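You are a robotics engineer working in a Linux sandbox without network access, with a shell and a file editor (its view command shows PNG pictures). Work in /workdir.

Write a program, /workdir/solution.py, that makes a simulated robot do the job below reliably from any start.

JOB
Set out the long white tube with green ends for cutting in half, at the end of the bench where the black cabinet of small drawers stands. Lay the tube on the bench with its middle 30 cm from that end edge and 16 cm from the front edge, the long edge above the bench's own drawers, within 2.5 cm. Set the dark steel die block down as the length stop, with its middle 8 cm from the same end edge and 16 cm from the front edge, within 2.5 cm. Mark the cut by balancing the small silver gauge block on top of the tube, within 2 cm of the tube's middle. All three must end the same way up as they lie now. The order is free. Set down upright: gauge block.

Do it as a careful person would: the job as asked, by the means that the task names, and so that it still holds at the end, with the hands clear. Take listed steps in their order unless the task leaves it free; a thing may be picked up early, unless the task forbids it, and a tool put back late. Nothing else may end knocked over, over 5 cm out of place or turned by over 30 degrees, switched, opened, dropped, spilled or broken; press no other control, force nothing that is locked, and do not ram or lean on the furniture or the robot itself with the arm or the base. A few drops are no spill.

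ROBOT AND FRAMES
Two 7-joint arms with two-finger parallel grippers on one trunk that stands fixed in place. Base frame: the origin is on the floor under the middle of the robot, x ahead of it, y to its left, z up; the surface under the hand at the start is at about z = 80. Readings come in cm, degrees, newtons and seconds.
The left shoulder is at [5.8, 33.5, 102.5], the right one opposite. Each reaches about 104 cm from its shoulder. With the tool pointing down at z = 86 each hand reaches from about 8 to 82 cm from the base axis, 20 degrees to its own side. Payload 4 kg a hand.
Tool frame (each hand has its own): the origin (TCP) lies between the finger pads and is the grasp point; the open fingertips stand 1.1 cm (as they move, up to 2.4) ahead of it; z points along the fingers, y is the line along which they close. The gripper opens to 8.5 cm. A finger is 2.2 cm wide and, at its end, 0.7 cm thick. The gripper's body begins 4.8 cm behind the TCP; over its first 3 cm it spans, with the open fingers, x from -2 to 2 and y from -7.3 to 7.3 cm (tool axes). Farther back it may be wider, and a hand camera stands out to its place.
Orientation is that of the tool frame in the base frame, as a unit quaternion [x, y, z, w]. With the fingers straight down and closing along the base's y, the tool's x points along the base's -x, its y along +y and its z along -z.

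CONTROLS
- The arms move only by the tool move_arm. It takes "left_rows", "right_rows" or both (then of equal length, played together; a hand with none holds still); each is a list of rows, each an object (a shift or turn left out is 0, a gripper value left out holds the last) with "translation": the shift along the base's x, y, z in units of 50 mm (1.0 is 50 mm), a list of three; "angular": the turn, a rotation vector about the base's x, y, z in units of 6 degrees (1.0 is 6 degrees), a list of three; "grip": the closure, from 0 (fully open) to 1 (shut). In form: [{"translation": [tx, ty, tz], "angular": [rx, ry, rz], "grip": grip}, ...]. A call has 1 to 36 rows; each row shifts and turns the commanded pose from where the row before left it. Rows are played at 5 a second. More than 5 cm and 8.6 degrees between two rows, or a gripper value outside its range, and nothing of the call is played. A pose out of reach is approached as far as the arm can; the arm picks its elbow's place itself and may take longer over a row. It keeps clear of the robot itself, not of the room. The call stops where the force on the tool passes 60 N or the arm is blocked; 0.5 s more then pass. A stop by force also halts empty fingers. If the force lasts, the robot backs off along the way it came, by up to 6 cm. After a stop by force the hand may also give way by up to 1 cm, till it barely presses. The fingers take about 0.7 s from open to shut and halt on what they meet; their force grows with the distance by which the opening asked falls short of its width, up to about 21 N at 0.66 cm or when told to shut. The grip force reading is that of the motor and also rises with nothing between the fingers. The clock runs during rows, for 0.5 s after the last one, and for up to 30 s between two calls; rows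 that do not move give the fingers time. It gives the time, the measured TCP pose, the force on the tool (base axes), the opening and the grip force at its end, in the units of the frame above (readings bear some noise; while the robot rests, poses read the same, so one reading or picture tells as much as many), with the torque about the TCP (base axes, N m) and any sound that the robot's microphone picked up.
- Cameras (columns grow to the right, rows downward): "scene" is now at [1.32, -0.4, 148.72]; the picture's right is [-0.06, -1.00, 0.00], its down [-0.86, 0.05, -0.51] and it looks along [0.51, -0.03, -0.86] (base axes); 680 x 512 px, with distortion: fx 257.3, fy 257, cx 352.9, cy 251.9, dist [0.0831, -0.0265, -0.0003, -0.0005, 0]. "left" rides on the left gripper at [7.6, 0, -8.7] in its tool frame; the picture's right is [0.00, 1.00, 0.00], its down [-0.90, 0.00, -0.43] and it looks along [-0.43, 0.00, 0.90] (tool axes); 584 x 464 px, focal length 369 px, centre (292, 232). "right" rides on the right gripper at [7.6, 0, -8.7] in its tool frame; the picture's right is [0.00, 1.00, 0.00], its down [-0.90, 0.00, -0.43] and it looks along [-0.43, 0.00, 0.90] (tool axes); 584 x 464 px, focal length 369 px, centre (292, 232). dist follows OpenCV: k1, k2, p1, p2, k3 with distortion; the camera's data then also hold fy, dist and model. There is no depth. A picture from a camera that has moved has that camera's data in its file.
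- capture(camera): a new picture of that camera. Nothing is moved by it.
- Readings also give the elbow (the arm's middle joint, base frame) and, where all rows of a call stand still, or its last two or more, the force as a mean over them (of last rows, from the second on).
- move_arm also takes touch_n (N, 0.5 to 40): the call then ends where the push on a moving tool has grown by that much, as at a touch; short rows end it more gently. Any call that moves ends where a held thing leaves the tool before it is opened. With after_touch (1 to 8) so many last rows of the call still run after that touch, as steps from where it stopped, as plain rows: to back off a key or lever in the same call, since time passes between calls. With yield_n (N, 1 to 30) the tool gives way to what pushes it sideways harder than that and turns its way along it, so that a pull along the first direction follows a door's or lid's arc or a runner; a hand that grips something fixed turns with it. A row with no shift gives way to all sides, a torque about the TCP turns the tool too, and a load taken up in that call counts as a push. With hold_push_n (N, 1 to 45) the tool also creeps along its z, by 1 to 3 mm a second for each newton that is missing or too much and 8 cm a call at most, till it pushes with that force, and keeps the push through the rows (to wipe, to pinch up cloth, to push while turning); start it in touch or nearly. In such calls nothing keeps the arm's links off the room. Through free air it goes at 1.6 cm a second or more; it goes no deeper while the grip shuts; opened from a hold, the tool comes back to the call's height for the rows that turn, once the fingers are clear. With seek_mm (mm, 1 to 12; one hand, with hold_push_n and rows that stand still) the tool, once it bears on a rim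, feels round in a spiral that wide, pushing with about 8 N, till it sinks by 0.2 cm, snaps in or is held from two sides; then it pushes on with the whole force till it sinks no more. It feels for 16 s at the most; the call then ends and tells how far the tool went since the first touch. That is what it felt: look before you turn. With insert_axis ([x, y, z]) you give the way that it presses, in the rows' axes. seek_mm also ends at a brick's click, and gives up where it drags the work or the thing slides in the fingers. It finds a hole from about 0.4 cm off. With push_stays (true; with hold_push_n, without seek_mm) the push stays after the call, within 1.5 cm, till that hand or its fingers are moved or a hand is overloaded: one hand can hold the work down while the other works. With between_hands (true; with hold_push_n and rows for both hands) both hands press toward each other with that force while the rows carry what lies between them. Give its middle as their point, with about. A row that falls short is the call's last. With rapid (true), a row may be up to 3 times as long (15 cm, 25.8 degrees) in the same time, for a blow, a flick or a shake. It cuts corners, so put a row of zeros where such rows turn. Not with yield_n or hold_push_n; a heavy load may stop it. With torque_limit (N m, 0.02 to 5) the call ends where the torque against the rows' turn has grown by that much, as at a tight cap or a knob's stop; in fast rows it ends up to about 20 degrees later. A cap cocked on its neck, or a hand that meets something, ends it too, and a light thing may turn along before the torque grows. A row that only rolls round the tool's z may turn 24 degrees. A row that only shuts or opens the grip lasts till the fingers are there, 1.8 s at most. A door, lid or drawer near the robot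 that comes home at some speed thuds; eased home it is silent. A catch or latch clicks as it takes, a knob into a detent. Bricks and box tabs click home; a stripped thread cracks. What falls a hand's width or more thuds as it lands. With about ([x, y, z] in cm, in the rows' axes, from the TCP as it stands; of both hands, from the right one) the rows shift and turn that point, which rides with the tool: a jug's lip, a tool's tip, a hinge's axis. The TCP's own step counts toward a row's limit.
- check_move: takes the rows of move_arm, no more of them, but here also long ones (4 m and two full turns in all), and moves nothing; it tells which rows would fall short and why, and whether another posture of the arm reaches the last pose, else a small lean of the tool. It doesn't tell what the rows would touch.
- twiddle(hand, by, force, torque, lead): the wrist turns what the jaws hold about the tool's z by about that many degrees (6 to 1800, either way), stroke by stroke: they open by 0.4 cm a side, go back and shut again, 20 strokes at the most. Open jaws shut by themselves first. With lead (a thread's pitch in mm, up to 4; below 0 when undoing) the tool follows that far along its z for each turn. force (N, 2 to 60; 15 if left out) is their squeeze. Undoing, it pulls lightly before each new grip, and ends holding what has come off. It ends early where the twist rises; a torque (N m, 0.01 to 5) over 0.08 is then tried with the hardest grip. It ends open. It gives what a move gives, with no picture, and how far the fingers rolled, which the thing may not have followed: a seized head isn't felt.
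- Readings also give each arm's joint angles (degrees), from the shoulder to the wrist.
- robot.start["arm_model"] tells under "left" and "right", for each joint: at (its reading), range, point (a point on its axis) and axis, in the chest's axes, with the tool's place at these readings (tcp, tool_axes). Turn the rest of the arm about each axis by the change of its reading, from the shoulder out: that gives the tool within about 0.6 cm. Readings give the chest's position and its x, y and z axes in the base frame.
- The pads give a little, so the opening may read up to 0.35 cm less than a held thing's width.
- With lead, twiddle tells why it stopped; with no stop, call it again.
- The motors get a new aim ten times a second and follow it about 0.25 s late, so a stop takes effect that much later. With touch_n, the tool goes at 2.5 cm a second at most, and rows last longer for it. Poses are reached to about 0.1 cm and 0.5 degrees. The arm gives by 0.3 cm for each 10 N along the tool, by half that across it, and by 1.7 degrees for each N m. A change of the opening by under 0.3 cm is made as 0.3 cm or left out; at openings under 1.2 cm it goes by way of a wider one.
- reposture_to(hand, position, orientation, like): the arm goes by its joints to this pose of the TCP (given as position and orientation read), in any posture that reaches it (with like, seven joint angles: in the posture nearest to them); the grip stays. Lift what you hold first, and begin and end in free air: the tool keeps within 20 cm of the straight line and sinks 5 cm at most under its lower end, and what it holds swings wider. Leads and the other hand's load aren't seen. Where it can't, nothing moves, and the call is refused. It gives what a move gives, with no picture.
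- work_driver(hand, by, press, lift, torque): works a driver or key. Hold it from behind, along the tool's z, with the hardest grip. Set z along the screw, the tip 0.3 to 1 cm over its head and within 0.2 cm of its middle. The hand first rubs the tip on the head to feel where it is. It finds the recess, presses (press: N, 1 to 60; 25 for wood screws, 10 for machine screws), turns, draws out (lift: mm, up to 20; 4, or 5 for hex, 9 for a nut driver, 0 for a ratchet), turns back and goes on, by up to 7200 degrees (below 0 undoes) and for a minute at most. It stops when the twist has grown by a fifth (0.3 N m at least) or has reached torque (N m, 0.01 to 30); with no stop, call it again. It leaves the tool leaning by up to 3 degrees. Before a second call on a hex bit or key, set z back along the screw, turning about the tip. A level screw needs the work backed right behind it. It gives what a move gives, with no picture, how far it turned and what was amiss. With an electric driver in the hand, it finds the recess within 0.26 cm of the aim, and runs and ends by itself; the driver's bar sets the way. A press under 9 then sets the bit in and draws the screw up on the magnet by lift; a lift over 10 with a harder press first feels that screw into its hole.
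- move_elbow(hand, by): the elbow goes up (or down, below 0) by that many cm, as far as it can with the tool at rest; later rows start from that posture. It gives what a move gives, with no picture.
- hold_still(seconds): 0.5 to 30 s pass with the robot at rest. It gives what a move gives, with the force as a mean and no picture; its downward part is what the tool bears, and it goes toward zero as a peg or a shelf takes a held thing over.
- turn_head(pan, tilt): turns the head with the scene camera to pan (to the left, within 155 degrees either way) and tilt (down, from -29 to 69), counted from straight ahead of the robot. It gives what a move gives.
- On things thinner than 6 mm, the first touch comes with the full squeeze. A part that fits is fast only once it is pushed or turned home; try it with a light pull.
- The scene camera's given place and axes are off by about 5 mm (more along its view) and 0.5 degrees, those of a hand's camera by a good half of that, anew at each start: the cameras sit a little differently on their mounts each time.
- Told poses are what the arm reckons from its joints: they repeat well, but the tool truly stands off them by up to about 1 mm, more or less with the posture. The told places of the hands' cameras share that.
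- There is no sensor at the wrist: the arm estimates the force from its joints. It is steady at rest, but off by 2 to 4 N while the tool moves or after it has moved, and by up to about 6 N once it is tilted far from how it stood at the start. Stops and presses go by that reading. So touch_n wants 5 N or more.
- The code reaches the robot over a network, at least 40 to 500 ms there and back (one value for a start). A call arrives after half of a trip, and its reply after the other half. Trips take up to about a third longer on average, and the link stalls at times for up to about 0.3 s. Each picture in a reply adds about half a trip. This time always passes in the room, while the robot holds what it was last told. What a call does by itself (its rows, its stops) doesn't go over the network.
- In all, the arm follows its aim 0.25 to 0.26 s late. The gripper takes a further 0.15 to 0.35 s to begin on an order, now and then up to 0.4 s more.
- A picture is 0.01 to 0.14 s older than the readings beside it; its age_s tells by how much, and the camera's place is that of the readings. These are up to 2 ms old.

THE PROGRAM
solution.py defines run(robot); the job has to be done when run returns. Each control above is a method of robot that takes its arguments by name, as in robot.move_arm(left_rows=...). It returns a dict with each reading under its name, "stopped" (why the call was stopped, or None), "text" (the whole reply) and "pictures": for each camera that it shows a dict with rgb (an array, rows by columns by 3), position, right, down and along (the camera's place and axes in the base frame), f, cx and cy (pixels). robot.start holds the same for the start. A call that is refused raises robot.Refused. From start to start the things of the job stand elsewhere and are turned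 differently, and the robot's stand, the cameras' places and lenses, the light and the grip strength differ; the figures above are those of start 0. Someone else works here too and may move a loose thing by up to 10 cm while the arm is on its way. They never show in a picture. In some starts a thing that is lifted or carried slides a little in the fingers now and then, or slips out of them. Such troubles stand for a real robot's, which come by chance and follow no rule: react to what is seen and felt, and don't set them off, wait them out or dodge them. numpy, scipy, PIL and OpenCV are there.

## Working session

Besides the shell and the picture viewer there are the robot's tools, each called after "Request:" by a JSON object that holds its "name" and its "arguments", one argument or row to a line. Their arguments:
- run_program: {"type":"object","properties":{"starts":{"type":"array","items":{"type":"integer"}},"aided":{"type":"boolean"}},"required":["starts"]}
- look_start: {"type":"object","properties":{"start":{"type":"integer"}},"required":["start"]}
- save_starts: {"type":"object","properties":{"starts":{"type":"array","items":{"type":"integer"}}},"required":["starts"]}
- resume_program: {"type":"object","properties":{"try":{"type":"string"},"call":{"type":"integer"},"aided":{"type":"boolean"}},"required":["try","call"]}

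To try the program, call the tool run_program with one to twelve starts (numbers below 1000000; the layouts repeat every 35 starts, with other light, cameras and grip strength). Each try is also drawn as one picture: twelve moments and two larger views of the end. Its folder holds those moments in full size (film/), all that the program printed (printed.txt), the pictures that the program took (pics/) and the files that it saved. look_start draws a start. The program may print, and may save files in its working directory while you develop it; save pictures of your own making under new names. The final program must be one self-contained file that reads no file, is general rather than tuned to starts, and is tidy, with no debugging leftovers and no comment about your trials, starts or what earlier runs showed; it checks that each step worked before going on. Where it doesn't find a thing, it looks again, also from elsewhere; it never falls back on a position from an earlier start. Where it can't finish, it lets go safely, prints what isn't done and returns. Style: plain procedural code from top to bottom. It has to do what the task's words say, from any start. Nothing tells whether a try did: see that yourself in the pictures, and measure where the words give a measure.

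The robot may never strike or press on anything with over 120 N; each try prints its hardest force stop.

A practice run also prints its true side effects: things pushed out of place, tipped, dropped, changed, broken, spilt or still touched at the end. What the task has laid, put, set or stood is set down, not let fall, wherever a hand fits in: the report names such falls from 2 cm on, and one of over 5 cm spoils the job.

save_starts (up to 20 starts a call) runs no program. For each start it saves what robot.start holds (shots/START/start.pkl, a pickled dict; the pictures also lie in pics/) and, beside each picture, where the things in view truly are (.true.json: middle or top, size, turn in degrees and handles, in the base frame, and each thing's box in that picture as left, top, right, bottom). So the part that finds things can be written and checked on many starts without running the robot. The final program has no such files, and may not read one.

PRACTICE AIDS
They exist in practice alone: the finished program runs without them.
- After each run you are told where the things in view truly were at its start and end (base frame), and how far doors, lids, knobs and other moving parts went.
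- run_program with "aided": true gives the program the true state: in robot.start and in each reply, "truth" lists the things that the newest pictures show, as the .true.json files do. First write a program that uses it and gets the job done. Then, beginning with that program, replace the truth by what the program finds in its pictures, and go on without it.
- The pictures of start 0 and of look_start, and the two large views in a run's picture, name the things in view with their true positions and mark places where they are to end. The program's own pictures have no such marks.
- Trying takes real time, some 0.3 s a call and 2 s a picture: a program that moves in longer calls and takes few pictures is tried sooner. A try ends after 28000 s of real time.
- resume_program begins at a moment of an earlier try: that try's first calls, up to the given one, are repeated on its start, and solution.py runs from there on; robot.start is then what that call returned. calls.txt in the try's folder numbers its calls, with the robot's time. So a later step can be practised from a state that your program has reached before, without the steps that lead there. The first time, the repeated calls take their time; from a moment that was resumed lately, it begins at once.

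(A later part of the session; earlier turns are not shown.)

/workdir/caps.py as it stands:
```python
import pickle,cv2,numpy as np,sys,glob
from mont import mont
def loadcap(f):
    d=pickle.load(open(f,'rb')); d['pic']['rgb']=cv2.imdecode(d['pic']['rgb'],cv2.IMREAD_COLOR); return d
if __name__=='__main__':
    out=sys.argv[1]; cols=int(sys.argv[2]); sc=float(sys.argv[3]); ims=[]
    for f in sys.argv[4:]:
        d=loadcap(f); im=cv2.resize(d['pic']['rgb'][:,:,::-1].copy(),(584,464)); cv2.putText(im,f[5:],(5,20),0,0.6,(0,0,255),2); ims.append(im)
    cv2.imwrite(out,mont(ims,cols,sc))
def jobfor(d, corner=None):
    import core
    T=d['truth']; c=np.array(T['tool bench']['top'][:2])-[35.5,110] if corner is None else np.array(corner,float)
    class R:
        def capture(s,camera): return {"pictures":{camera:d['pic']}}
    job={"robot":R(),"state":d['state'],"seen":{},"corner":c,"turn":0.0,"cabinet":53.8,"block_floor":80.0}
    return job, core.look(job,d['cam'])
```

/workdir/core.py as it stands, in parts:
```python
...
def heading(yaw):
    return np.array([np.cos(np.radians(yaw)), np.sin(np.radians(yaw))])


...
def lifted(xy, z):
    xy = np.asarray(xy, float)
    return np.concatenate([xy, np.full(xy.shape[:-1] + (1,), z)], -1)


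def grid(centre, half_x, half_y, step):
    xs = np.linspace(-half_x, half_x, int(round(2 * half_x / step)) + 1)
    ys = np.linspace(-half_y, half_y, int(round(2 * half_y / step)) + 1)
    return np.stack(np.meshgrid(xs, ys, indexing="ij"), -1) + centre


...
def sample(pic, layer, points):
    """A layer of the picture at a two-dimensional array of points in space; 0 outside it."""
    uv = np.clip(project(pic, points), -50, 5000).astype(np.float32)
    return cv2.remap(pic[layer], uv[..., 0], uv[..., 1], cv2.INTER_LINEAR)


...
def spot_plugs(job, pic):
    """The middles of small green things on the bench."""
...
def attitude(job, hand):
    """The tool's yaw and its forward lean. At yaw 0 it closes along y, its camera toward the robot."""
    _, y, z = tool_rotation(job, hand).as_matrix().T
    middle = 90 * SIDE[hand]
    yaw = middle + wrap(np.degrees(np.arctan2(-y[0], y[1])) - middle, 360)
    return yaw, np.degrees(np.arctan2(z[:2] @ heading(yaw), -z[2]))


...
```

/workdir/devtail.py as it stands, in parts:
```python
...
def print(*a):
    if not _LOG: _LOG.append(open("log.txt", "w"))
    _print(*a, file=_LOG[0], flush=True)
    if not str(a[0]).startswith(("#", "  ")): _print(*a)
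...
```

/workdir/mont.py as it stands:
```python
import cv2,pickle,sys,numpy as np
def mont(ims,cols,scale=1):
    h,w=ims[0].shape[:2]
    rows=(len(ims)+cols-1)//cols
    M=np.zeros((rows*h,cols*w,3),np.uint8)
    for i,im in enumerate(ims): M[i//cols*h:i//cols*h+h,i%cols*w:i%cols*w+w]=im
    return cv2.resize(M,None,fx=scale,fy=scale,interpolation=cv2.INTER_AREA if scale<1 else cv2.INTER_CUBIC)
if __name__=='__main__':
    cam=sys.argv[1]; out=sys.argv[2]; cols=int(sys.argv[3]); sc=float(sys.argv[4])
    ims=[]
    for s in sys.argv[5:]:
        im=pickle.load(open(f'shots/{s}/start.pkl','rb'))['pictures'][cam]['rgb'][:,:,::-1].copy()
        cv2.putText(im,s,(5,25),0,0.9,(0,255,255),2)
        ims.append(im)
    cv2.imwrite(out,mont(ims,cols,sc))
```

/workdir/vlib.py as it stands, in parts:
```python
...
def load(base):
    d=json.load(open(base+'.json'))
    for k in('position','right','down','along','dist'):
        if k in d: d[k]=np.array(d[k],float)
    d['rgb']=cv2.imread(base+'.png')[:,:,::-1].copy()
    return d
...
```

```bash
cd /workdir && show(){ awk -v a="#$2 " -v b="#$3 " 'index($0,a)==1{p=1} index($0,b)==1{p=0} p' runs/$1/log.txt | cut -c1-190; echo ----; }; show 009_start33 21 30; show 009_start33 76 86; show 009_start6 17 36; show 009_start12 28 40; show 009_start30 33 40; show 009_start27 19 26
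```

```text
#21 t=36.7 right n=12 {'touch_n': 6.0} [48.63, -25.1, 82.63] w 6.44 gf 0.0 F [1.9, -1.9, 0.8]  
#22 t=38.7 right n=1  [48.62, -25.07, 82.67] w 4.02 gf 28.5 F [-1.0, 0.1, 2.6]  
   TRUE crimp die [48.5, -25.2, 81.9] 42.0 tilt 0 [80.0, 83.8]
  >#22 pick True
#23 t=40.6 right n=19  [46.37, -25.43, 84.37] w 2.96 gf 1.0 F [1.3, -2.4, 0.7] stopped in row 7 (right hand): the held thing left the tool; the comma 
   TRUE crimp die [48.1, -25.1, 81.9] 39.0 tilt 0 [80.0, 83.8]
#24 t=41.9 right n=12 {'touch_n': 6.0} [46.36, -25.39, 84.44] w 1.99 gf 29.2 F [-2.0, -2.7, 4.0] stopped in row 3 (right hand): TOUCH as muc 
   TRUE crimp die [47.9, -24.8, 81.9] 35.0 tilt 0 [80.0, 83.8]
  >#24 lower True
#25 t=43.4 right n=1  [46.35, -25.39, 84.44] w 6.44 gf 0.1 F [-1.4, -2.2, 2.4]  
#26 t=44.8 right n=3  [46.41, -25.39, 88.5] w 6.44 gf 0.1 F [1.4, -1.4, 0.1]  
  >#26 carry False
#27 t=49.7 right n=21  [44.27, -25.44, 102.93] w 8.5 gf 0.0 F [1.3, -1.1, -0.2]  
  >#28 spot_box die [ 47.88 -24.58] 35.0 err [-0.02  0.22] 0.0 score 0.93
#29 t=55.6 right n=21  [47.82, -24.52, 88.5] w 8.5 gf 0.1 F [-0.8, -0.6, 1.4]  
  >#30 spot_box die [ 48.18 -24.83] 35.0 err [ 0.28 -0.03] 0.0 score 0.93
#31 t=59.7 right n=12 {'touch_n': 6.0} [48.19, -24.79, 82.63] w 6.44 gf 0.0 F [0.2, -0.9, 2.5]  
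#32 t=61.7 right n=1  [48.16, -24.92, 82.65] w 4.02 gf 29.3 F [0.2, -3.0, 2.6]  
   TRUE crimp die [48.0, -25.0, 81.9] 35.0 tilt 0 [80.0, 83.8]
  >#32 pick True
#33 t=66.2 right n=19  [35.72, -26.99, 84.4] w 4.02 gf 28.4 F [-1.2, -0.6, -1.6]  
   TRUE crimp die [35.5, -27.0, 83.6] 0.0 tilt 0 [81.7, 85.6]
  >#33 carry True
#34 t=69.3 right n=12 {'touch_n': 6.0} [35.76, -26.99, 82.66] w 4.02 gf 28.9 F [-3.5, -0.6, -1.7] stopped in row 12 (right hand): TOUCH as mu 
   TRUE crimp die [35.5, -27.0, 81.9] 0.0 tilt 0 [80.0, 83.8]
  >#34 lower True
#35 t=70.8 right n=1  [35.79, -26.99, 82.67] w 6.44 gf 0.0 F [-2.8, -0.3, 1.6]  
#36 t=72.4 right n=4  [35.76, -26.94, 88.53] w 6.44 gf 0.1 F [0.4, -0.4, 0.2]  
#37 t=78.3 right n=26  [33.67, -27.0, 103.04] w 8.5 gf 0.1 F [0.9, -1.5, -0.2]  
  >#38 spot_box die [ 35.26 -26.69] 0.0 err [-0.24  0.31] 0.0 score 0.95
#39 t=82.4 right n=8  [55.68, -10.43, 103.04] w 8.5 gf 0.0 F [0.0, -0.7, 0.4]  
  >#40 spot_tube [ 67.67 -10.3 ] -90.2 err [-0.23  0.2 ] -0.2
#41 t=84.3 right n=4  [61.67, -10.22, 90.51] w 8.5 gf 0.1 F [-2.5, -0.9, 0.5]  
  >#42 spot_tube [ 67.7  -10.39] -90.1 err [-0.2   0.11] -0.1
  >#42 spot_cabinet 54.2
#43 t=86.9 right n=7  [69.37, -10.33, 84.68] w 8.5 gf 0.1 F [0.0, -0.7, 0.5]  
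#44 t=90.6 right n=11 {'touch_n': 6.0} [70.64, -10.44, 81.96] w 8.5 gf 0.1 F [-0.2, -1.3, 1.5]  
#45 t=94.7 right n=17 {'touch_n': 15} [62.18, -10.45, 81.92] w 8.5 gf 0.1 F [-1.4, 0.1, 0.0]  
   TRUE shipping tube [60.1, -10.4, 80.7] 90.0 tilt 0 [80.0, 81.4]
#46 t=96.2 right n=4  [61.0, -10.37, 85.59] w 8.5 gf 0.1 F [-1.6, -2.5, 1.6]  
#47 t=97.4 right n=2  [60.94, -10.42, 88.52] w 8.5 gf 0.0 F [-0.9, -1.1, 0.0]  
#48 t=99.3 right n=6  [48.25, -10.29, 102.94] w 8.5 gf 0.1 F [-0.7, -2.0, 0.1]  
  >#49 spot_tube [ 59.81 -10.27] -90.2 err [-0.29  0.13] -0.2
#50 t=101.4 right n=5  [59.79, -10.27, 92.41] w 8.5 gf 0.1 F [-1.4, -1.0, 0.4]  
  >#51 spot_tube [ 60.02 -10.29] -90.4 err [-0.08  0.11] -0.4
#52 t=105.1 right n=13  [60.05, -10.27, 88.62] w 8.5 gf 0.0 F [-0.4, -1.7, 2.0]  
#54 t=108.7 right n=12 {'touch_n': 6.0} [60.08, -10.37, 82.64] w 4.64 gf 0.1 F [-0.7, 0.0, 1.0]  
#55 t=110.3 right n=1  [60.08, -10.31, 82.7] w 2.18 gf 29.2 F [0.1, -3.3, 2.9]  
  >#55 pick True
#56 t=115.6 right n=23  [43.68, -5.03, 84.37] w 2.18 gf 29.0 F [1.3, 0.0, 1.5]  
   TRUE shipping tube [43.7, -5.2, 81.6] 90.0 tilt 1 [80.9, 82.4]
  >#56 carry True
#57 t=118.3 right n=10  [35.9, -4.97, 84.37] w 2.18 gf 28.7 F [-0.3, -1.6, 1.6]  
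   TRUE shipping tube [35.9, -5.1, 81.6] 90.0 tilt 1 [80.8, 82.5]
  >#57 carry True
#58 t=120.6 right n=12 {'touch_n': 6.0} [35.92, -4.96, 83.47] w 2.18 gf 28.8 F [0.8, -0.6, 1.9] stopped in row 8 (right hand): TOUCH as muc 
   TRUE shipping tube [35.9, -5.1, 80.7] 90.0 tilt 1 [80.0, 81.4]
#59 t=122.0 right n=7 {'touch_n': 6.0} [35.92, -4.98, 83.47] w 2.18 gf 29.5 F [0.2, -1.3, 1.2] stopped in row 3 (right hand): TOUCH as muc 
  >#59 lower True
#60 t=123.3 right n=1  [35.92, -4.98, 83.47] w 4.6 gf 0.0 F [0.1, -1.1, 0.7]  
#61 t=124.8 right n=4  [35.85, -5.07, 88.54] w 4.6 gf 0.0 F [-0.5, -1.5, 2.5]  
#62 t=128.2 right n=13  [33.94, -4.85, 102.94] w 8.46 gf 0.0 F [-0.7, -0.8, -1.8]  
  >#63 spot_tube [35.73 -4.93] -90.3 err [-0.17  0.17] -0.3
#64 t=131.7 right n=11  [36.0, -42.12, 108.0] w 8.46 gf 0.1 F [-1.4, -0.7, 0.5]  
#65 t=136.8 left n=22  [35.79, -5.09, 92.33] w 8.5 gf 0.1 F [0.2, 0.5, 0.1]  
  >#66 spot_tube [35.99 -4.78] -90.3 err [0.09 0.32] -0.3
  >#66 spot_box block [35.57  3.22] 98.0 err [-11.93 -13.88] -65.0 score 0.39
#67 t=143.5 left n=26  [35.76, -4.78, 92.62] w 8.5 gf 0.1 F [0.7, -1.3, 0.4]  
  >#68 spot_tube [35.95 -5.25] -90.2 err [ 0.05 -0.15] -0.2
  >#68 spot_box block [36.05  5.11] 89.0 err [-11.45 -11.99] -74.0 score 0.35
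  >#68 inspect_tube True
#69 t=146.7 left n=8  [45.4, 17.04, 103.11] w 8.5 gf 0.1 F [-0.9, -0.8, -0.3]  
  >#70 spot_box block [47.53 16.99] 168.0 err [ 0.03 -0.11] 5.0 score 0.71
#71 t=148.5 left n=1  [44.9, 14.95, 102.91] w 8.5 gf 0.1 F [0.8, -0.1, -0.2]  
  >#72 spot_box block [47.4  16.95] 165.0 err [-0.1  -0.15] 2.0 score 0.75
  >#73 tube_ends_from_head [array([ 36.16769901, -18.94884326]), array([36.35522209,  7.95545674])]
#74 t=151.6 left n=5  [47.42, 16.92, 88.52] w 8.5 gf 0.0 F [0.0, -1.3, 0.7]  
  >#75 spot_box block [47.35 17.  ] 161.0 err [-0.15 -0.1 ] -2.0 score 0.79
#76 t=155.7 left n=12 {'touch_n': 6.0} [47.33, 17.08, 82.63] w 4.25 gf 0.0 F [0.2, -0.5, 0.0]  
#77 t=157.7 left n=1  [47.35, 17.05, 82.67] w 1.79 gf 29.6 F [0.7, -0.6, 0.2]  
   TRUE gauge block [47.4, 17.0, 81.0] 161.0 tilt 0 [80.0, 82.0]
  >#77 pick True
#78 t=160.8 left n=32  [45.3, 10.54, 84.43] w 0.0 gf 23.6 F [0.1, 0.9, 0.3] stopped in row 13 (left hand): the held thing left the tool; the comma 
   TRUE gauge block [46.0, 12.6, 81.0] -178.0 tilt 0 [80.0, 82.0]
#79 t=162.1 left n=3  [45.26, 10.55, 88.54] w 0.0 gf 22.9 F [0.7, -0.6, -0.3]  
  >#79 carry False
#80 t=167.7 left n=24  [35.98, -5.03, 92.48] w 8.46 gf 0.0 F [0.2, -0.1, -0.9]  
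  >#81 spot_tube [36.   -4.78] -90.2 err [0.1  0.32] -0.2
  >#81 spot_box block [35.63 -2.82] 91.0 err [-10.37 -15.42] 89.0 score 0.39
#82 t=174.4 left n=26  [35.95, -5.07, 92.51] w 8.46 gf 0.0 F [0.9, -0.5, -0.4]  
  >#83 spot_tube [35.95 -5.25] -90.2 err [ 0.05 -0.15] -0.2
  >#83 spot_box block [37.13 -9.61] 84.0 err [ -8.87 -22.21] 82.0 score 0.50
  >#83 inspect_tube True
#84 t=177.4 left n=6  [43.3, 10.54, 103.04] w 8.46 gf 0.0 F [0.1, -0.2, -0.5]  
  >#85 spot_box block [45.94 12.32] -2.0 err [-0.06 -0.28] -4.0 score 0.78
  >#86 tube_ends_from_head [array([ 36.13746568, -18.93870993]), array([36.37806965,  7.96520445])]
#87 t=180.6 left n=5  [45.97, 12.34, 88.36] w 8.46 gf 0.0 F [0.4, 0.1, 0.6]  
  >#88 spot_box block [45.89 12.49] -1.0 err [-0.11 -0.11] -3.0 score 0.81
#89 t=184.5 left n=12 {'touch_n': 6.0} [45.81, 12.49, 82.74] w 4.21 gf 0.0 F [0.6, -0.3, 1.8]  
#90 t=186.3 left n=1  [45.83, 12.51, 82.78] w 1.79 gf 28.4 F [0.5, -0.3, 1.8]  
   TRUE gauge block [46.1, 12.5, 81.0] 178.0 tilt 0 [80.0, 82.0]
  >#90 pick True
#91 t=192.5 left n=27  [40.56, -5.13, 84.39] w 1.79 gf 29.2 F [0.3, 0.2, -0.6]  
   TRUE gauge block [40.6, -4.9, 82.6] -91.0 tilt 1 [81.6, 83.7]
  >#91 carry True
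   TRUE gauge block [40.6, -4.9, 82.7] -91.0 tilt 1 [81.6, 83.7]
  >#92 tube_ends_from_head [array([ 36.1396238 , -18.96452189]), array([36.32197371,  7.94265553])]
#93 t=195.5 left n=9  [36.01, -5.11, 85.83] w 1.79 gf 28.5 F [1.5, 0.1, -1.0]  
   TRUE gauge block [36.0, -4.9, 84.1] -90.0 tilt 1 [83.0, 85.1]
  >#93 carry True
#94 t=198.5 left n=12 {'touch_n': 6.0} [36.08, -5.1, 84.17] w 1.79 gf 29.0 F [0.3, -0.2, 0.7] stopped in row 11 (left hand): TOUCH as muc 
   TRUE gauge block [36.1, -4.9, 82.4] -90.0 tilt 1 [81.4, 83.4]
  >#94 lower True
#95 t=199.8 left n=1  [36.08, -5.11, 84.18] w 4.25 gf 0.0 F [0.4, -0.5, 0.1]  
#96 t=201.1 left n=3  [36.04, -5.09, 88.51] w 4.25 gf 0.0 F [0.3, 0.1, -0.7]  
#97 t=204.4 left n=13  [36.02, -4.94, 92.52] w 8.5 gf 0.1 F [-0.3, -0.3, -0.5]  
  >#98 spot_tube [36.   -4.78] -90.2 err [0.1  0.32] -0.2
  >#98 spot_box block [36.2  -4.49] 89.0 err [0.1  0.41] -1.0 score 0.69
#99 t=211.2 left n=26  [36.0, -4.93, 92.5] w 8.5 gf 0.0 F [0.8, -1.1, -0.9]  
  >#100 spot_tube [35.95 -5.26] -90.2 err [ 0.05 -0.16] -0.2
  >#100 spot_box block [36.08 -4.94] 91.0 err [-0.02 -0.04] 1.0 score 0.76
  >#100 inspect_tube True
#101 t=216.1 left n=15  [36.02, 42.03, 108.0] w 8.5 gf 0.1 F [-0.1, -1.6, -1.0]  
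#102 t=217.8 right n=5  [33.21, -26.61, 102.99] w 8.46 gf 0.0 F [0.0, -1.1, 0.1]  
  >#103 spot_box die [ 35.49 -26.64] -1.0 err [-0.01  0.36] -1.0 score 0.95
#104 t=221.8 right n=7  [34.11, -5.13, 102.98] w 8.46 gf 0.1 F [-1.1, -3.5, 0.5]  
  >#105 spot_tube [35.7 -4.9] -90.2 err [-0.2  0.2] -0.2
#106 t=225.3 right n=11  [35.93, -42.0, 108.04] w 8.46 gf 0.0 F [1.2, -1.0, -0.4]  
#107 t=230.5 left n=22  [35.6, -4.88, 92.51] w 8.5 gf 0.0 F [-0.2, -0.2, -1.0]  
  >#108 spot_tube [35.98 -4.8 ] -90.3 err [0.08 0.3 ] -0.3
  >#108 spot_box block [36.33 -4.47] 89.0 err [0.23 0.43] -1.0 score 0.75
#109 t=237.3 left n=26  [35.55, -4.88, 92.54] w 8.5 gf 0.0 F [-0.6, 0.3, -0.1]  
  >#110 spot_tube [35.91 -5.26] -90.3 err [ 0.01 -0.16] -0.3
  >#110 spot_box block [35.98 -4.87] 93.0 err [-0.12  0.03] 3.0 score 0.79
  >#110 inspect_tube True
#111 t=242.1 left n=15  [35.97, 42.13, 108.02] w 8.5 gf 0.0 F [-0.1, -0.8, -0.5]  
All three things are in place.
----
#76 t=155.7 left n=12 {'touch_n': 6.0} [47.33, 17.08, 82.63] w 4.25 gf 0.0 F [0.2, -0.5, 0.0]  
#77 t=157.7 left n=1  [47.35, 17.05, 82.67] w 1.79 gf 29.6 F [0.7, -0.6, 0.2]  
   TRUE gauge block [47.4, 17.0, 81.0] 161.0 tilt 0 [80.0, 82.0]
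  >#77 pick True
#78 t=160.8 left n=32  [45.3, 10.54, 84.43] w 0.0 gf 23.6 F [0.1, 0.9, 0.3] stopped in row 13 (left hand): the held thing left the tool; the comma 
   TRUE gauge block [46.0, 12.6, 81.0] -178.0 tilt 0 [80.0, 82.0]
#79 t=162.1 left n=3  [45.26, 10.55, 88.54] w 0.0 gf 22.9 F [0.7, -0.6, -0.3]  
  >#79 carry False
#80 t=167.7 left n=24  [35.98, -5.03, 92.48] w 8.46 gf 0.0 F [0.2, -0.1, -0.9]  
  >#81 spot_tube [36.   -4.78] -90.2 err [0.1  0.32] -0.2
  >#81 spot_box block [35.63 -2.82] 91.0 err [-10.37 -15.42] 89.0 score 0.39
#82 t=174.4 left n=26  [35.95, -5.07, 92.51] w 8.46 gf 0.0 F [0.9, -0.5, -0.4]  
  >#83 spot_tube [35.95 -5.25] -90.2 err [ 0.05 -0.15] -0.2
  >#83 spot_box block [37.13 -9.61] 84.0 err [ -8.87 -22.21] 82.0 score 0.50
  >#83 inspect_tube True
#84 t=177.4 left n=6  [43.3, 10.54, 103.04] w 8.46 gf 0.0 F [0.1, -0.2, -0.5]  
  >#85 spot_box block [45.94 12.32] -2.0 err [-0.06 -0.28] -4.0 score 0.78
  >#86 tube_ends_from_head [array([ 36.13746568, -18.93870993]), array([36.37806965,  7.96520445])]
#87 t=180.6 left n=5  [45.97, 12.34, 88.36] w 8.46 gf 0.0 F [0.4, 0.1, 0.6]  
  >#88 spot_box block [45.89 12.49] -1.0 err [-0.11 -0.11] -3.0 score 0.81
#89 t=184.5 left n=12 {'touch_n': 6.0} [45.81, 12.49, 82.74] w 4.21 gf 0.0 F [0.6, -0.3, 1.8]  
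#90 t=186.3 left n=1  [45.83, 12.51, 82.78] w 1.79 gf 28.4 F [0.5, -0.3, 1.8]  
   TRUE gauge block [46.1, 12.5, 81.0] 178.0 tilt 0 [80.0, 82.0]
  >#90 pick True
#91 t=192.5 left n=27  [40.56, -5.13, 84.39] w 1.79 gf 29.2 F [0.3, 0.2, -0.6]  
   TRUE gauge block [40.6, -4.9, 82.6] -91.0 tilt 1 [81.6, 83.7]
  >#91 carry True
   TRUE gauge block [40.6, -4.9, 82.7] -91.0 tilt 1 [81.6, 83.7]
  >#92 tube_ends_from_head [array([ 36.1396238 , -18.96452189]), array([36.32197371,  7.94265553])]
#93 t=195.5 left n=9  [36.01, -5.11, 85.83] w 1.79 gf 28.5 F [1.5, 0.1, -1.0]  
   TRUE gauge block [36.0, -4.9, 84.1] -90.0 tilt 1 [83.0, 85.1]
  >#93 carry True
#94 t=198.5 left n=12 {'touch_n': 6.0} [36.08, -5.1, 84.17] w 1.79 gf 29.0 F [0.3, -0.2, 0.7] stopped in row 11 (left hand): TOUCH as muc 
   TRUE gauge block [36.1, -4.9, 82.4] -90.0 tilt 1 [81.4, 83.4]
  >#94 lower True
#95 t=199.8 left n=1  [36.08, -5.11, 84.18] w 4.25 gf 0.0 F [0.4, -0.5, 0.1]  
#96 t=201.1 left n=3  [36.04, -5.09, 88.51] w 4.25 gf 0.0 F [0.3, 0.1, -0.7]  
#97 t=204.4 left n=13  [36.02, -4.94, 92.52] w 8.5 gf 0.1 F [-0.3, -0.3, -0.5]  
  >#98 spot_tube [36.   -4.78] -90.2 err [0.1  0.32] -0.2
  >#98 spot_box block [36.2  -4.49] 89.0 err [0.1  0.41] -1.0 score 0.69
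#99 t=211.2 left n=26  [36.0, -4.93, 92.5] w 8.5 gf 0.0 F [0.8, -1.1, -0.9]  
  >#100 spot_tube [35.95 -5.26] -90.2 err [ 0.05 -0.16] -0.2
  >#100 spot_box block [36.08 -4.94] 91.0 err [-0.02 -0.04] 1.0 score 0.76
  >#100 inspect_tube True
#101 t=216.1 left n=15  [36.02, 42.03, 108.0] w 8.5 gf 0.1 F [-0.1, -1.6, -1.0]  
#102 t=217.8 right n=5  [33.21, -26.61, 102.99] w 8.46 gf 0.0 F [0.0, -1.1, 0.1]  
  >#103 spot_box die [ 35.49 -26.64] -1.0 err [-0.01  0.36] -1.0 score 0.95
#104 t=221.8 right n=7  [34.11, -5.13, 102.98] w 8.46 gf 0.1 F [-1.1, -3.5, 0.5]  
  >#105 spot_tube [35.7 -4.9] -90.2 err [-0.2  0.2] -0.2
#106 t=225.3 right n=11  [35.93, -42.0, 108.04] w 8.46 gf 0.0 F [1.2, -1.0, -0.4]  
#107 t=230.5 left n=22  [35.6, -4.88, 92.51] w 8.5 gf 0.0 F [-0.2, -0.2, -1.0]  
  >#108 spot_tube [35.98 -4.8 ] -90.3 err [0.08 0.3 ] -0.3
  >#108 spot_box block [36.33 -4.47] 89.0 err [0.23 0.43] -1.0 score 0.75
#109 t=237.3 left n=26  [35.55, -4.88, 92.54] w 8.5 gf 0.0 F [-0.6, 0.3, -0.1]  
  >#110 spot_tube [35.91 -5.26] -90.3 err [ 0.01 -0.16] -0.3
  >#110 spot_box block [35.98 -4.87] 93.0 err [-0.12  0.03] 3.0 score 0.79
  >#110 inspect_tube True
#111 t=242.1 left n=15  [35.97, 42.13, 108.02] w 8.5 gf 0.0 F [-0.1, -0.8, -0.5]  
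All three things are in place.
----
#17 t=29.7 right n=8  [49.5, -18.13, 102.96] w 8.5 gf 0.0 F [-0.5, -1.2, 0.6]  
  >#18 spot_box die [ 51.55 -18.02] 118.0 err [ 0.35 -0.42] 0.0 score 0.93
#19 t=34.1 right n=9  [51.56, -17.97, 88.49] w 8.5 gf 0.0 F [-0.9, -0.9, 2.5]  
   TRUE crimp die [50.8, -7.9, 81.9] -62.0 tilt 0 [80.0, 83.8]
  >#20 spot_box die [50.25 -9.87] 27.0 err [-0.55 -1.97] 89.0 score 0.49
#21 t=36.2 right n=2  [51.59, -17.94, 92.52] w 8.5 gf 0.1 F [0.3, -2.2, -0.1]  
  >#22 spot_box die None score 0.00
  >#22 pick False
#23 t=39.7 right n=9  [49.53, -18.15, 102.96] w 8.5 gf 0.0 F [0.6, -0.4, 0.0]  
  >#24 spot_box die [51.22 -8.23] 115.0 err [ 0.42 -0.33] -3.0 score 0.90
#25 t=43.4 right n=10  [51.23, -8.16, 88.46] w 8.5 gf 0.1 F [-0.1, -0.6, 0.9]  
  >#26 spot_box die [50.57 -8.49] 116.0 err [-0.23 -0.59] -2.0 score 0.93
#27 t=47.6 right n=12 {'touch_n': 6.0} [50.6, -8.51, 82.61] w 6.44 gf 0.2 F [0.8, -0.2, 0.7]  
#28 t=49.6 right n=1  [50.51, -8.52, 82.71] w 3.99 gf 34.6 F [-0.7, -1.6, 1.1]  
   TRUE crimp die [50.3, -8.0, 81.9] -64.0 tilt 0 [80.0, 83.8]
  >#28 pick True
#29 t=51.5 right n=19  [49.34, -9.75, 84.39] w 2.97 gf 0.2 F [0.2, -0.4, 0.3] stopped in row 7 (right hand): the held thing left the tool; the comma 
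   TRUE crimp die [49.2, -9.0, 81.9] -68.0 tilt 0 [80.0, 83.8]
#30 t=52.9 right n=12 {'touch_n': 6.0} [49.4, -9.73, 84.46] w 1.99 gf 34.8 F [-0.3, -1.1, 0.2] stopped in row 3 (right hand): TOUCH as muc 
   TRUE crimp die [48.7, -9.1, 81.9] -67.0 tilt 0 [80.0, 83.8]
  >#30 lower True
#31 t=54.4 right n=1  [49.4, -9.73, 84.46] w 6.4 gf 0.0 F [-0.4, -1.2, -0.2]  
#32 t=55.7 right n=3  [49.3, -9.74, 88.53] w 6.4 gf 0.1 F [-0.5, -1.2, 0.6]  
  >#32 carry False
#33 t=58.6 right n=10  [47.36, -9.73, 103.0] w 8.47 gf 0.0 F [-0.8, -2.1, 0.3]  
  >#34 spot_box die [48.98 -9.61] 115.0 err [ 0.28 -0.51] 2.0 score 0.90
#35 t=62.4 right n=10  [48.9, -9.61, 88.53] w 8.47 gf 0.1 F [0.2, -1.4, 0.9]  
  >#36 spot_box die [48.55 -9.82] 113.0 err [-0.15 -0.72] 0.0 score 0.95
#37 t=66.4 right n=12 {'touch_n': 6.0} [48.59, -9.87, 82.61] w 6.4 gf 0.1 F [0.9, -1.7, 1.2]  
#38 t=68.3 right n=1  [48.61, -9.83, 82.71] w 3.99 gf 34.9 F [0.5, -1.9, 1.8]  
   TRUE crimp die [48.4, -9.3, 81.9] -67.0 tilt 0 [80.0, 83.8]
  >#38 pick True
#39 t=72.2 right n=16  [41.33, -17.43, 84.35] w 3.99 gf 34.9 F [1.1, -0.7, -4.1]  
   TRUE crimp die [41.4, -16.8, 83.6] -90.0 tilt 1 [81.6, 85.5]
  >#39 carry True
#40 t=75.2 right n=12 {'touch_n': 6.0} [41.28, -17.47, 82.69] w 3.99 gf 34.7 F [-0.6, -1.2, -1.2] stopped in row 11 (right hand): TOUCH as mu 
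   TRUE crimp die [41.3, -16.8, 81.9] -91.0 tilt 0 [80.0, 83.8]
  >#40 lower True
#41 t=76.5 right n=1  [41.29, -17.46, 82.7] w 6.44 gf 0.0 F [0.1, -1.0, 1.7]  
#42 t=78.2 right n=4  [41.23, -17.37, 88.5] w 6.44 gf 0.0 F [0.0, -0.8, 1.0]  
#43 t=81.5 right n=13  [39.36, -17.37, 103.07] w 8.5 gf 0.0 F [0.4, -1.0, -0.1]  
  >#44 spot_box die [ 41.74 -17.3 ] 88.0 err [ 0.44 -0.5 ] -1.0 score 0.91
#45 t=84.5 right n=6  [47.62, -1.64, 102.95] w 8.5 gf 0.1 F [-0.4, -2.2, -0.7]  
  >#46 spot_tube [59.62 -1.65] -89.9 err [ 0.42 -0.45] 0.1
#47 t=86.6 right n=5  [59.59, -1.73, 92.48] w 8.5 gf 0.0 F [-1.8, 0.0, 0.4]  
  >#48 spot_tube [59.6  -1.58] -90.1 err [ 0.4  -0.38] -0.1
#49 t=90.4 right n=13  [59.54, -1.54, 88.49] w 8.5 gf 0.0 F [-1.5, -1.6, 1.1]  
#51 t=94.0 right n=12 {'touch_n': 6.0} [59.66, -1.57, 82.68] w 4.65 gf 0.1 F [-0.2, -0.4, 1.1]  
#52 t=96.0 right n=1  [59.66, -1.57, 82.71] w 2.2 gf 35.0 F [-0.3, -0.5, 1.1]  
   TRUE shipping tube [59.7, -1.2, 80.7] 90.0 tilt 0 [80.0, 81.4]
  >#52 pick True
#53 t=100.4 right n=18  [49.43, 4.53, 84.34] w 2.2 gf 34.5 F [0.8, -0.5, 0.3]  
   TRUE shipping tube [49.5, 4.9, 82.3] 90.0 tilt 1 [81.5, 83.2]
  >#53 carry True
#54 t=103.3 right n=10  [41.38, 4.74, 84.46] w 2.2 gf 34.2 F [-0.4, -1.2, 1.1]  
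   TRUE shipping tube [41.4, 5.1, 82.5] 90.0 tilt 0 [81.8, 83.2]
  >#54 carry True
#55 t=106.4 right n=12 {'touch_n': 6.0} [41.46, 4.82, 82.68] w 2.2 gf 34.8 F [-1.5, -1.7, 1.7] stopped in row 12 (right hand): TOUCH as mu 
   TRUE shipping tube [41.5, 5.2, 80.7] 90.0 tilt 0 [80.0, 81.4]
  >#55 lower True
#56 t=107.8 right n=1  [41.48, 4.72, 82.72] w 4.58 gf 0.0 F [-1.7, -0.6, 0.5]  
   TRUE shipping tube [41.5, 5.1, 80.7] 90.0 tilt 0 [80.0, 81.4]
#57 t=109.3 right n=4  [41.43, 4.72, 88.48] w 4.58 gf 0.0 F [0.6, -0.8, 0.3]  
#58 t=113.8 right n=15  [36.0, -41.81, 107.87] w 8.5 gf 0.1 F [-0.8, -0.8, 1.0]  
#59 t=117.5 left n=11  [39.27, 4.88, 102.98] w 8.5 gf 0.1 F [-0.8, -0.6, -1.7]  
  >#60 spot_tube [41.32  4.82] -90.5 err [-0.18 -0.28] -0.5
#61 t=123.8 left n=26  [41.38, 4.84, 92.58] w 8.5 gf 0.1 F [-0.3, -1.9, -0.7]  
  >#62 spot_tube [41.7   5.22] -90.6 err [0.2  0.12] -0.6
  >#62 spot_box block [41.39 -5.25] 84.0 err [-10.91 -38.65] 69.0 score 0.46
#63 t=130.8 left n=26  [41.36, 4.88, 92.6] w 8.5 gf 0.0 F [0.7, 0.7, -1.0]  
  >#64 spot_tube [41.35  4.87] -90.7 err [-0.15 -0.23] -0.7
  >#64 spot_box block [40.62 15.37] 94.0 err [-11.68 -18.03] 79.0 score 0.22
  >#64 inspect_tube True
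#65 t=135.0 left n=9  [50.13, 33.09, 103.0] w 8.5 gf 0.0 F [-2.1, 0.4, -0.7]  
  >#66 spot_box block [52.11 33.14] 11.0 err [-0.19 -0.26] -4.0 score 0.82
  >#67 tube_ends_from_head [array([43.33466372, 19.45160338])]
#68 t=138.8 left n=5  [52.09, 33.2, 88.52] w 8.5 gf 0.0 F [1.0, -1.7, -0.5]  
  >#69 spot_box block [52.07 33.18] 16.0 err [-0.23 -0.22] 1.0 score 0.81
#70 t=142.8 left n=12 {'touch_n': 6.0} [52.06, 33.15, 82.7] w 4.23 gf 0.1 F [0.4, -0.7, -0.4]  
#71 t=145.2 left n=1  [52.05, 33.17, 82.73] w 1.78 gf 35.4 F [-0.1, -0.2, -0.2]  
   TRUE gauge block [52.3, 33.3, 81.0] 16.0 tilt 0 [80.0, 82.0]
  >#71 pick True
#72 t=153.2 left n=36  [46.35, 5.96, 84.32] w 1.78 gf 34.4 F [-0.1, -0.1, -1.7]  
   TRUE gauge block [46.4, 6.3, 82.6] 87.0 tilt 0 [81.6, 83.6]
#73 t=154.1 left n=1  [46.09, 5.16, 84.34] w 1.78 gf 34.7 F [0.4, 0.5, -2.8]  
   TRUE gauge block [46.1, 5.5, 82.6] 89.0 tilt 0 [81.6, 83.6]
  >#73 carry True
  >#74 tube_ends_from_head []
#75 t=157.1 left n=9  [41.53, 4.96, 85.86] w 1.78 gf 35.0 F [0.1, -1.8, -1.7]  
   TRUE gauge block [41.6, 5.2, 84.1] 89.0 tilt 0 [83.1, 85.1]
  >#75 carry True
#76 t=160.2 left n=12 {'touch_n': 6.0} [41.58, 4.99, 84.14] w 1.78 gf 34.8 F [-0.6, -1.1, -0.5] stopped in row 12 (left hand): TOUCH as muc 
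   TRUE gauge block [41.6, 5.3, 82.4] 89.0 tilt 0 [81.4, 83.4]
  >#76 lower True
#77 t=161.7 left n=1  [41.58, 4.99, 84.14] w 4.2 gf 0.1 F [-0.7, -1.0, -1.1]  
#78 t=163.2 left n=3  [41.55, 5.0, 88.48] w 4.2 gf 0.1 F [1.5, -1.3, -0.4]  
#79 t=166.5 left n=13  [41.58, 4.98, 92.53] w 8.5 gf 0.0 F [-0.7, -0.8, -0.1]  
  >#80 spot_tube [41.71  5.18] -90.6 err [0.21 0.08] -0.6
  >#80 spot_box block [41.88  5.35] 88.0 err [0.28 0.05] -1.0 score 0.76
#81 t=173.4 left n=26  [41.61, 5.01, 92.52] w 8.5 gf 0.1 F [0.4, 0.2, -0.7]  
  >#82 spot_tube [41.25  4.89] -90.7 err [-0.25 -0.21] -0.7
  >#82 spot_box block [41.31  5.01] 89.0 err [-0.29 -0.29] 0.0 score 0.83
  >#82 inspect_tube True
#83 t=178.2 left n=12  [35.98, 41.91, 107.89] w 8.5 gf 0.0 F [-0.9, -0.5, -1.7]  
#84 t=180.6 right n=8  [39.75, -17.19, 102.96] w 8.5 gf 0.0 F [0.4, -1.7, -1.5]  
  >#85 spot_box die [ 41.72 -17.43] 89.0 err [ 0.42 -0.63] 0.0 score 0.91
#86 t=184.0 right n=8  [35.96, -42.18, 108.04] w 8.5 gf 0.3 F [-0.4, -1.0, 0.5]  
#87 t=187.7 left n=11  [39.44, 5.13, 102.95] w 8.5 gf 0.1 F [-0.1, -1.2, -1.5]  
  >#88 spot_tube [41.27  4.81] -90.6 err [-0.23 -0.29] -0.6
#89 t=194.1 left n=26  [41.27, 4.81, 92.6] w 8.5 gf 0.2 F [0.0, 1.3, -0.9]  
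  >#90 spot_tube [41.71  5.19] -90.6 err [0.21 0.09] -0.6
  >#90 spot_box block [41.99  5.36] 91.0 err [0.39 0.06] 2.0 score 0.80
#91 t=201.0 left n=26  [41.24, 4.86, 92.56] w 8.5 gf 0.0 F [1.1, -0.9, -0.1]  
  >#92 spot_tube [41.32  4.84] -90.5 err [-0.18 -0.26] -0.5
  >#92 spot_box block [41.27  4.99] 92.0 err [-0.33 -0.31] 3.0 score 0.84
  >#92 inspect_tube True
#93 t=205.2 left n=12  [35.92, 42.01, 108.13] w 8.5 gf 0.0 F [0.3, -0.7, -1.9]  
All three things are in place.
----
----
#33 t=63.9 right n=4  [68.01, 0.02, 90.59] w 8.52 gf 0.1 F [-2.0, -1.6, -1.5]  
  >#34 spot_tube [74.06  0.1 ] -90.0 err [-0.04  0.3 ] -0.0
  >#34 spot_cabinet 54.1
#35 t=66.3 right n=7  [75.38, 0.08, 84.55] w 8.52 gf 0.1 F [-1.4, -2.6, -0.5]  
#36 t=69.5 right n=10 {'touch_n': 6.0} [76.68, 0.08, 82.24] w 8.52 gf 0.0 F [-4.3, -2.3, 1.6] stopped in row 10 (right hand): TOUCH as mu 
#37 t=75.7 right n=27 {'hold_push_n': 6.0} [64.6, 0.02, 81.41] w 8.55 gf 0.6 F [4.4, -0.4, 13.4]  
   TRUE shipping tube [62.3, -0.1, 80.7] 90.0 tilt 0 [80.0, 81.4]
#38 t=77.1 right n=4  [62.72, 0.03, 83.87] w 8.52 gf 0.0 F [-2.9, -1.7, 0.6]  
   TRUE shipping tube [61.1, -0.1, 80.7] 91.0 tilt 0 [80.0, 81.4]
#39 t=78.6 right n=4  [62.72, 0.02, 88.56] w 8.52 gf 0.0 F [-3.7, -0.1, 0.5]  
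----
#19 t=36.0 right n=5  [54.56, -12.87, 88.46] w 8.53 gf 0.0 F [-1.4, 2.2, 0.8]  
  >#20 spot_box die [ 54.65 -12.83] 92.0 err [-0.05 -0.13] 0.0 score 0.92
#21 t=41.0 right n=12 {'touch_n': 6.0} [54.72, -12.82, 82.66] w 8.53 gf 0.0 F [-1.2, 0.1, -0.3]  
#22 t=43.1 right n=1  [54.73, -12.78, 82.7] w 6.0 gf 35.5 F [-0.5, 1.5, -1.2]  
   TRUE crimp die [54.7, -12.8, 81.9] 92.0 tilt 0 [80.0, 83.8]
  >#22 pick True
#23 t=48.3 right n=21  [40.79, -16.86, 84.37] w 6.0 gf 35.7 F [-0.9, -0.2, -3.5]  
   TRUE crimp die [40.8, -16.9, 83.6] 91.0 tilt 0 [81.7, 85.5]
  >#23 carry True
#24 t=51.5 right n=12 {'touch_n': 6.0} [40.8, -16.81, 82.68] w 6.0 gf 36.3 F [-1.8, 1.0, -1.8] stopped in row 12 (right hand): TOUCH as mu 
   TRUE crimp die [40.8, -16.8, 81.9] 91.0 tilt 0 [80.0, 83.8]
  >#24 lower True
#25 t=52.9 right n=1  [40.81, -16.81, 82.69] w 8.45 gf 0.0 F [-1.4, 0.9, 0.7]  
----
```

```bash
cd /workdir && python3 - <<'EOF'
import json
for c in ['scene','right']:
  for t in json.load(open(f'shots/30/pics/000_{c}.true.json'))['things']:
    if 'bottom' in t['name'] or 'third right' in t['name']: print({k:v for k,v in t.items() if k!='box'})
EOF
python3 caps.py view/a.png 2 1 runs/009_start30/cap_034.pkl runs/009_start30/cap_032.pkl
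```

```text
{'name': 'third right small parts cabinet drawer', 'centre': [86.5, -9.5, 90.2], 'handles': [[78.2, -9.5, 91.8]], 'moves': 'slides', 'axis': [-1.0, 0.0, 0.0], 'now': 0.0, 'shut_open': [0.0, 12.5]}
{'name': 'third right small parts cabinet drawer', 'centre': [86.5, -9.5, 90.2], 'handles': [[78.2, -9.5, 91.8]], 'moves': 'slides', 'axis': [-1.0, 0.0, 0.0], 'now': 0.0, 'shut_open': [0.0, 12.5]}
```

View /workdir/view/a.png

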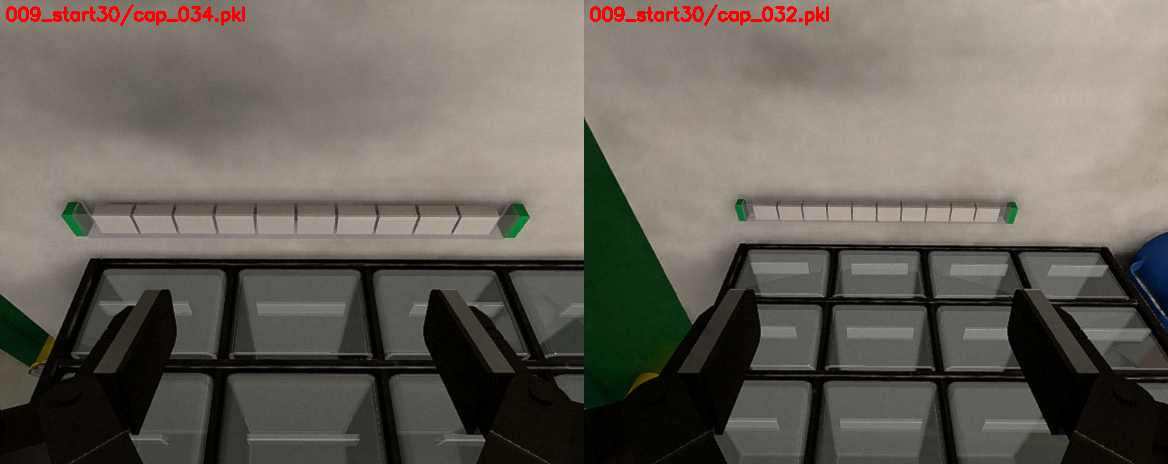

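```bash
cd /workdir && cat > show.py <<'EOF'
import sys,re
a,b=int(sys.argv[2]),int(sys.argv[3]); n=0
for l in open(f'runs/{sys.argv[1]}/log.txt'):
    m=re.match(r'\s*>?#(\d+)',l)
    if m: n=int(m.group(1))
    if a<=n<=b: print(re.sub(r' gf \S+| t=\S+','',l.rstrip())[:150])
EOF
python3 show.py 009_start12 27 40; ls runs/009_start12/cap_03*
```

```text
#27 right n=8  [54.0, 0.84, 102.89] w 8.52 F [0.8, -0.3, 0.0]
  >#28 spot_tube [55.93  0.87] -90.0 err [ 0.63 -0.13] -0.0
#29 right n=14  [35.86, -42.09, 108.06] w 8.52 F [1.7, -1.1, 0.7]
#30 left n=14  [55.96, 0.99, 92.64] w 8.52 F [-0.7, -0.1, 0.1]
  >#31 spot_tube [55.39  0.83] -89.8 err [ 0.09 -0.17] 0.2
#32 left n=13  [55.38, 0.88, 88.43] w 8.52 F [0.9, -0.5, 1.0]
  >#33 pick False
#34 left n=15  [36.05, 41.83, 107.85] w 8.52 F [0.8, -0.8, 0.0]
#35 right n=14  [53.44, 0.72, 103.13] w 8.52 F [1.1, 0.9, 0.4]
  >#36 spot_tube [55.91  0.84] -90.2 err [ 0.61 -0.16] -0.2
#37 right n=4  [55.89, 0.82, 92.36] w 8.52 F [1.6, 1.2, 0.5]
  >#38 spot_tube [55.93  0.87] -90.1 err [ 0.63 -0.13] -0.1
#39 right n=13  [55.89, 0.86, 88.53] w 8.52 F [-0.7, -0.5, 0.9]
runs/009_start12/cap_031.pkl
runs/009_start12/cap_033.pkl
runs/009_start12/cap_036.pkl
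runs/009_start12/cap_038.pkl
```

```bash
cd /workdir && python3 caps.py view/a.png 2 0.8 runs/009_start12/cap_033.pkl runs/009_start12/cap_040.pkl; python3 - <<'EOF'
from caps import *
import core
for f in ('033','040'):
    d=loadcap(f'runs/009_start12/cap_{f}.pkl'); job,pic=jobfor(d); print(core.spot_plugs(job,pic), d['truth']['shipping tube']['centre'])
EOF
```

```text
[] [55.3, 1.0, 80.7]
[array([ 55.27099237, -13.29770992])] [55.3, 1.0, 80.7]
```

View /workdir/view/a.png

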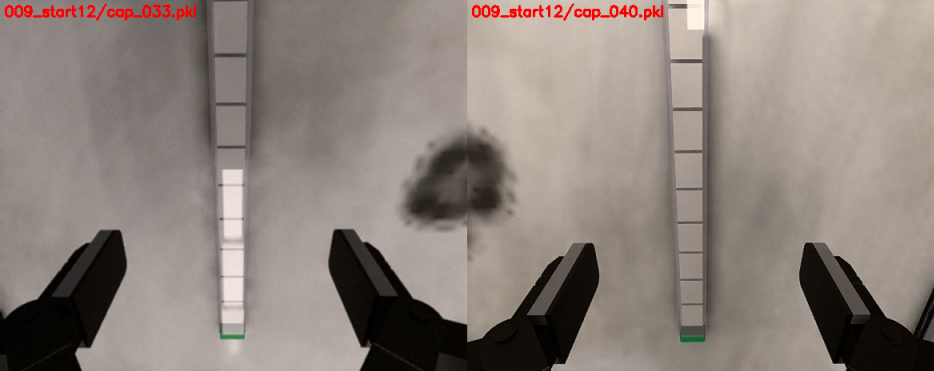

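```bash
cd /workdir && cat > ev_plug.py <<'EOF'
from caps import *
import core
from core import *
for f in sorted(sum([glob.glob(f'runs/{p}/cap_*.pkl') for p in sys.argv[1:]],[])):
    d=loadcap(f)
    if d['cam']=='scene' or abs(d['pic']['position'][2]-97.2)>0.6 or 'shipping tube' not in d['truth']: continue
    t=d['truth']['shipping tube']; c=np.array(t['centre'][:2])
    if np.linalg.norm(np.array(d['state'][d['cam']+'_position'][:2])-c)>1.5: continue
    job,pic=jobfor(d)
    yaw=attitude(job,d['cam'])[0]; end=c+13.5*heading(yaw)
    cells=grid(end,3,3,0.1); r,g,b=np.moveaxis(sample(pic,'colour',lifted(cells,80.7)),-1,0)
    out=[]
    for k,o in ((1.45,8),(1.25,8),(1.15,6)):
        m=(g>k*r+o)&(g>1.08*b)&(g>45); out.append('%.2f'%(m.sum()*0.01))
    i=np.unravel_index((g/(r+10)).argmax(),g.shape)
    print(f[5:],out,np.round([r[i],g[i],b[i]]),[(p-end).round(1) for p in spot_plugs(job,pic)])
EOF
python3 ev_plug.py '007*' '008*' '009*'
```

```text
007_start22/cap_041.pkl ['1.39', '1.61', '2.02'] [  9. 118.  58.] [array([ 0. , -0.1])]
007_start3/cap_045.pkl ['1.16', '1.23', '1.50'] [ 11. 110.  49.] [array([0.2, 0. ])]
007_start8/cap_041.pkl ['1.13', '1.45', '1.82'] [12. 92. 42.] [array([ 0.2, -0.3])]
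008_start10/cap_041.pkl ['1.38', '1.49', '1.70'] [ 6. 96. 45.] [array([-0. , -0.6])]
008_start23/cap_034.pkl ['1.17', '1.52', '1.98'] [10. 84. 41.] [array([-0.6, -0.8])]
008_start3/cap_063.pkl ['1.21', '1.37', '1.57'] [ 9. 97. 44.] [array([0.2, 0.1])]
008_start4/cap_044.pkl ['0.76', '1.09', '1.34'] [ 62. 164.  93.] []
009_start12/cap_033.pkl ['0.72', '0.97', '1.18'] [ 52. 128.  73.] []
009_start12/cap_040.pkl ['1.34', '1.37', '1.60'] [12. 99. 45.] [array([ 0. , -0.8])]
009_start18/cap_034.pkl ['1.43', '1.89', '2.18'] [ 11. 114.  53.] [array([-0.1, -1.1])]
009_start24/cap_033.pkl ['1.15', '1.49', '1.76'] [ 16. 117.  56.] [array([0.1, 0.1])]
009_start27/cap_034.pkl ['1.15', '1.45', '1.96'] [ 13. 103.  49.] [array([ 0. , -0.2])]
009_start30/cap_045.pkl ['0.98', '1.31', '1.55'] [  9. 101.  45.] [array([ 0.3, -0.1])]
009_start33/cap_053.pkl ['1.41', '1.58', '1.86'] [ 8. 95. 44.] [array([ 0.3, -0.5])]
009_start34/cap_041.pkl ['1.29', '1.44', '1.74'] [  8. 105.  48.] [array([-0. , -0.4])]
009_start6/cap_050.pkl ['1.21', '1.38', '1.79'] [ 13. 119.  59.] [array([-0.4, -0.8])]
```

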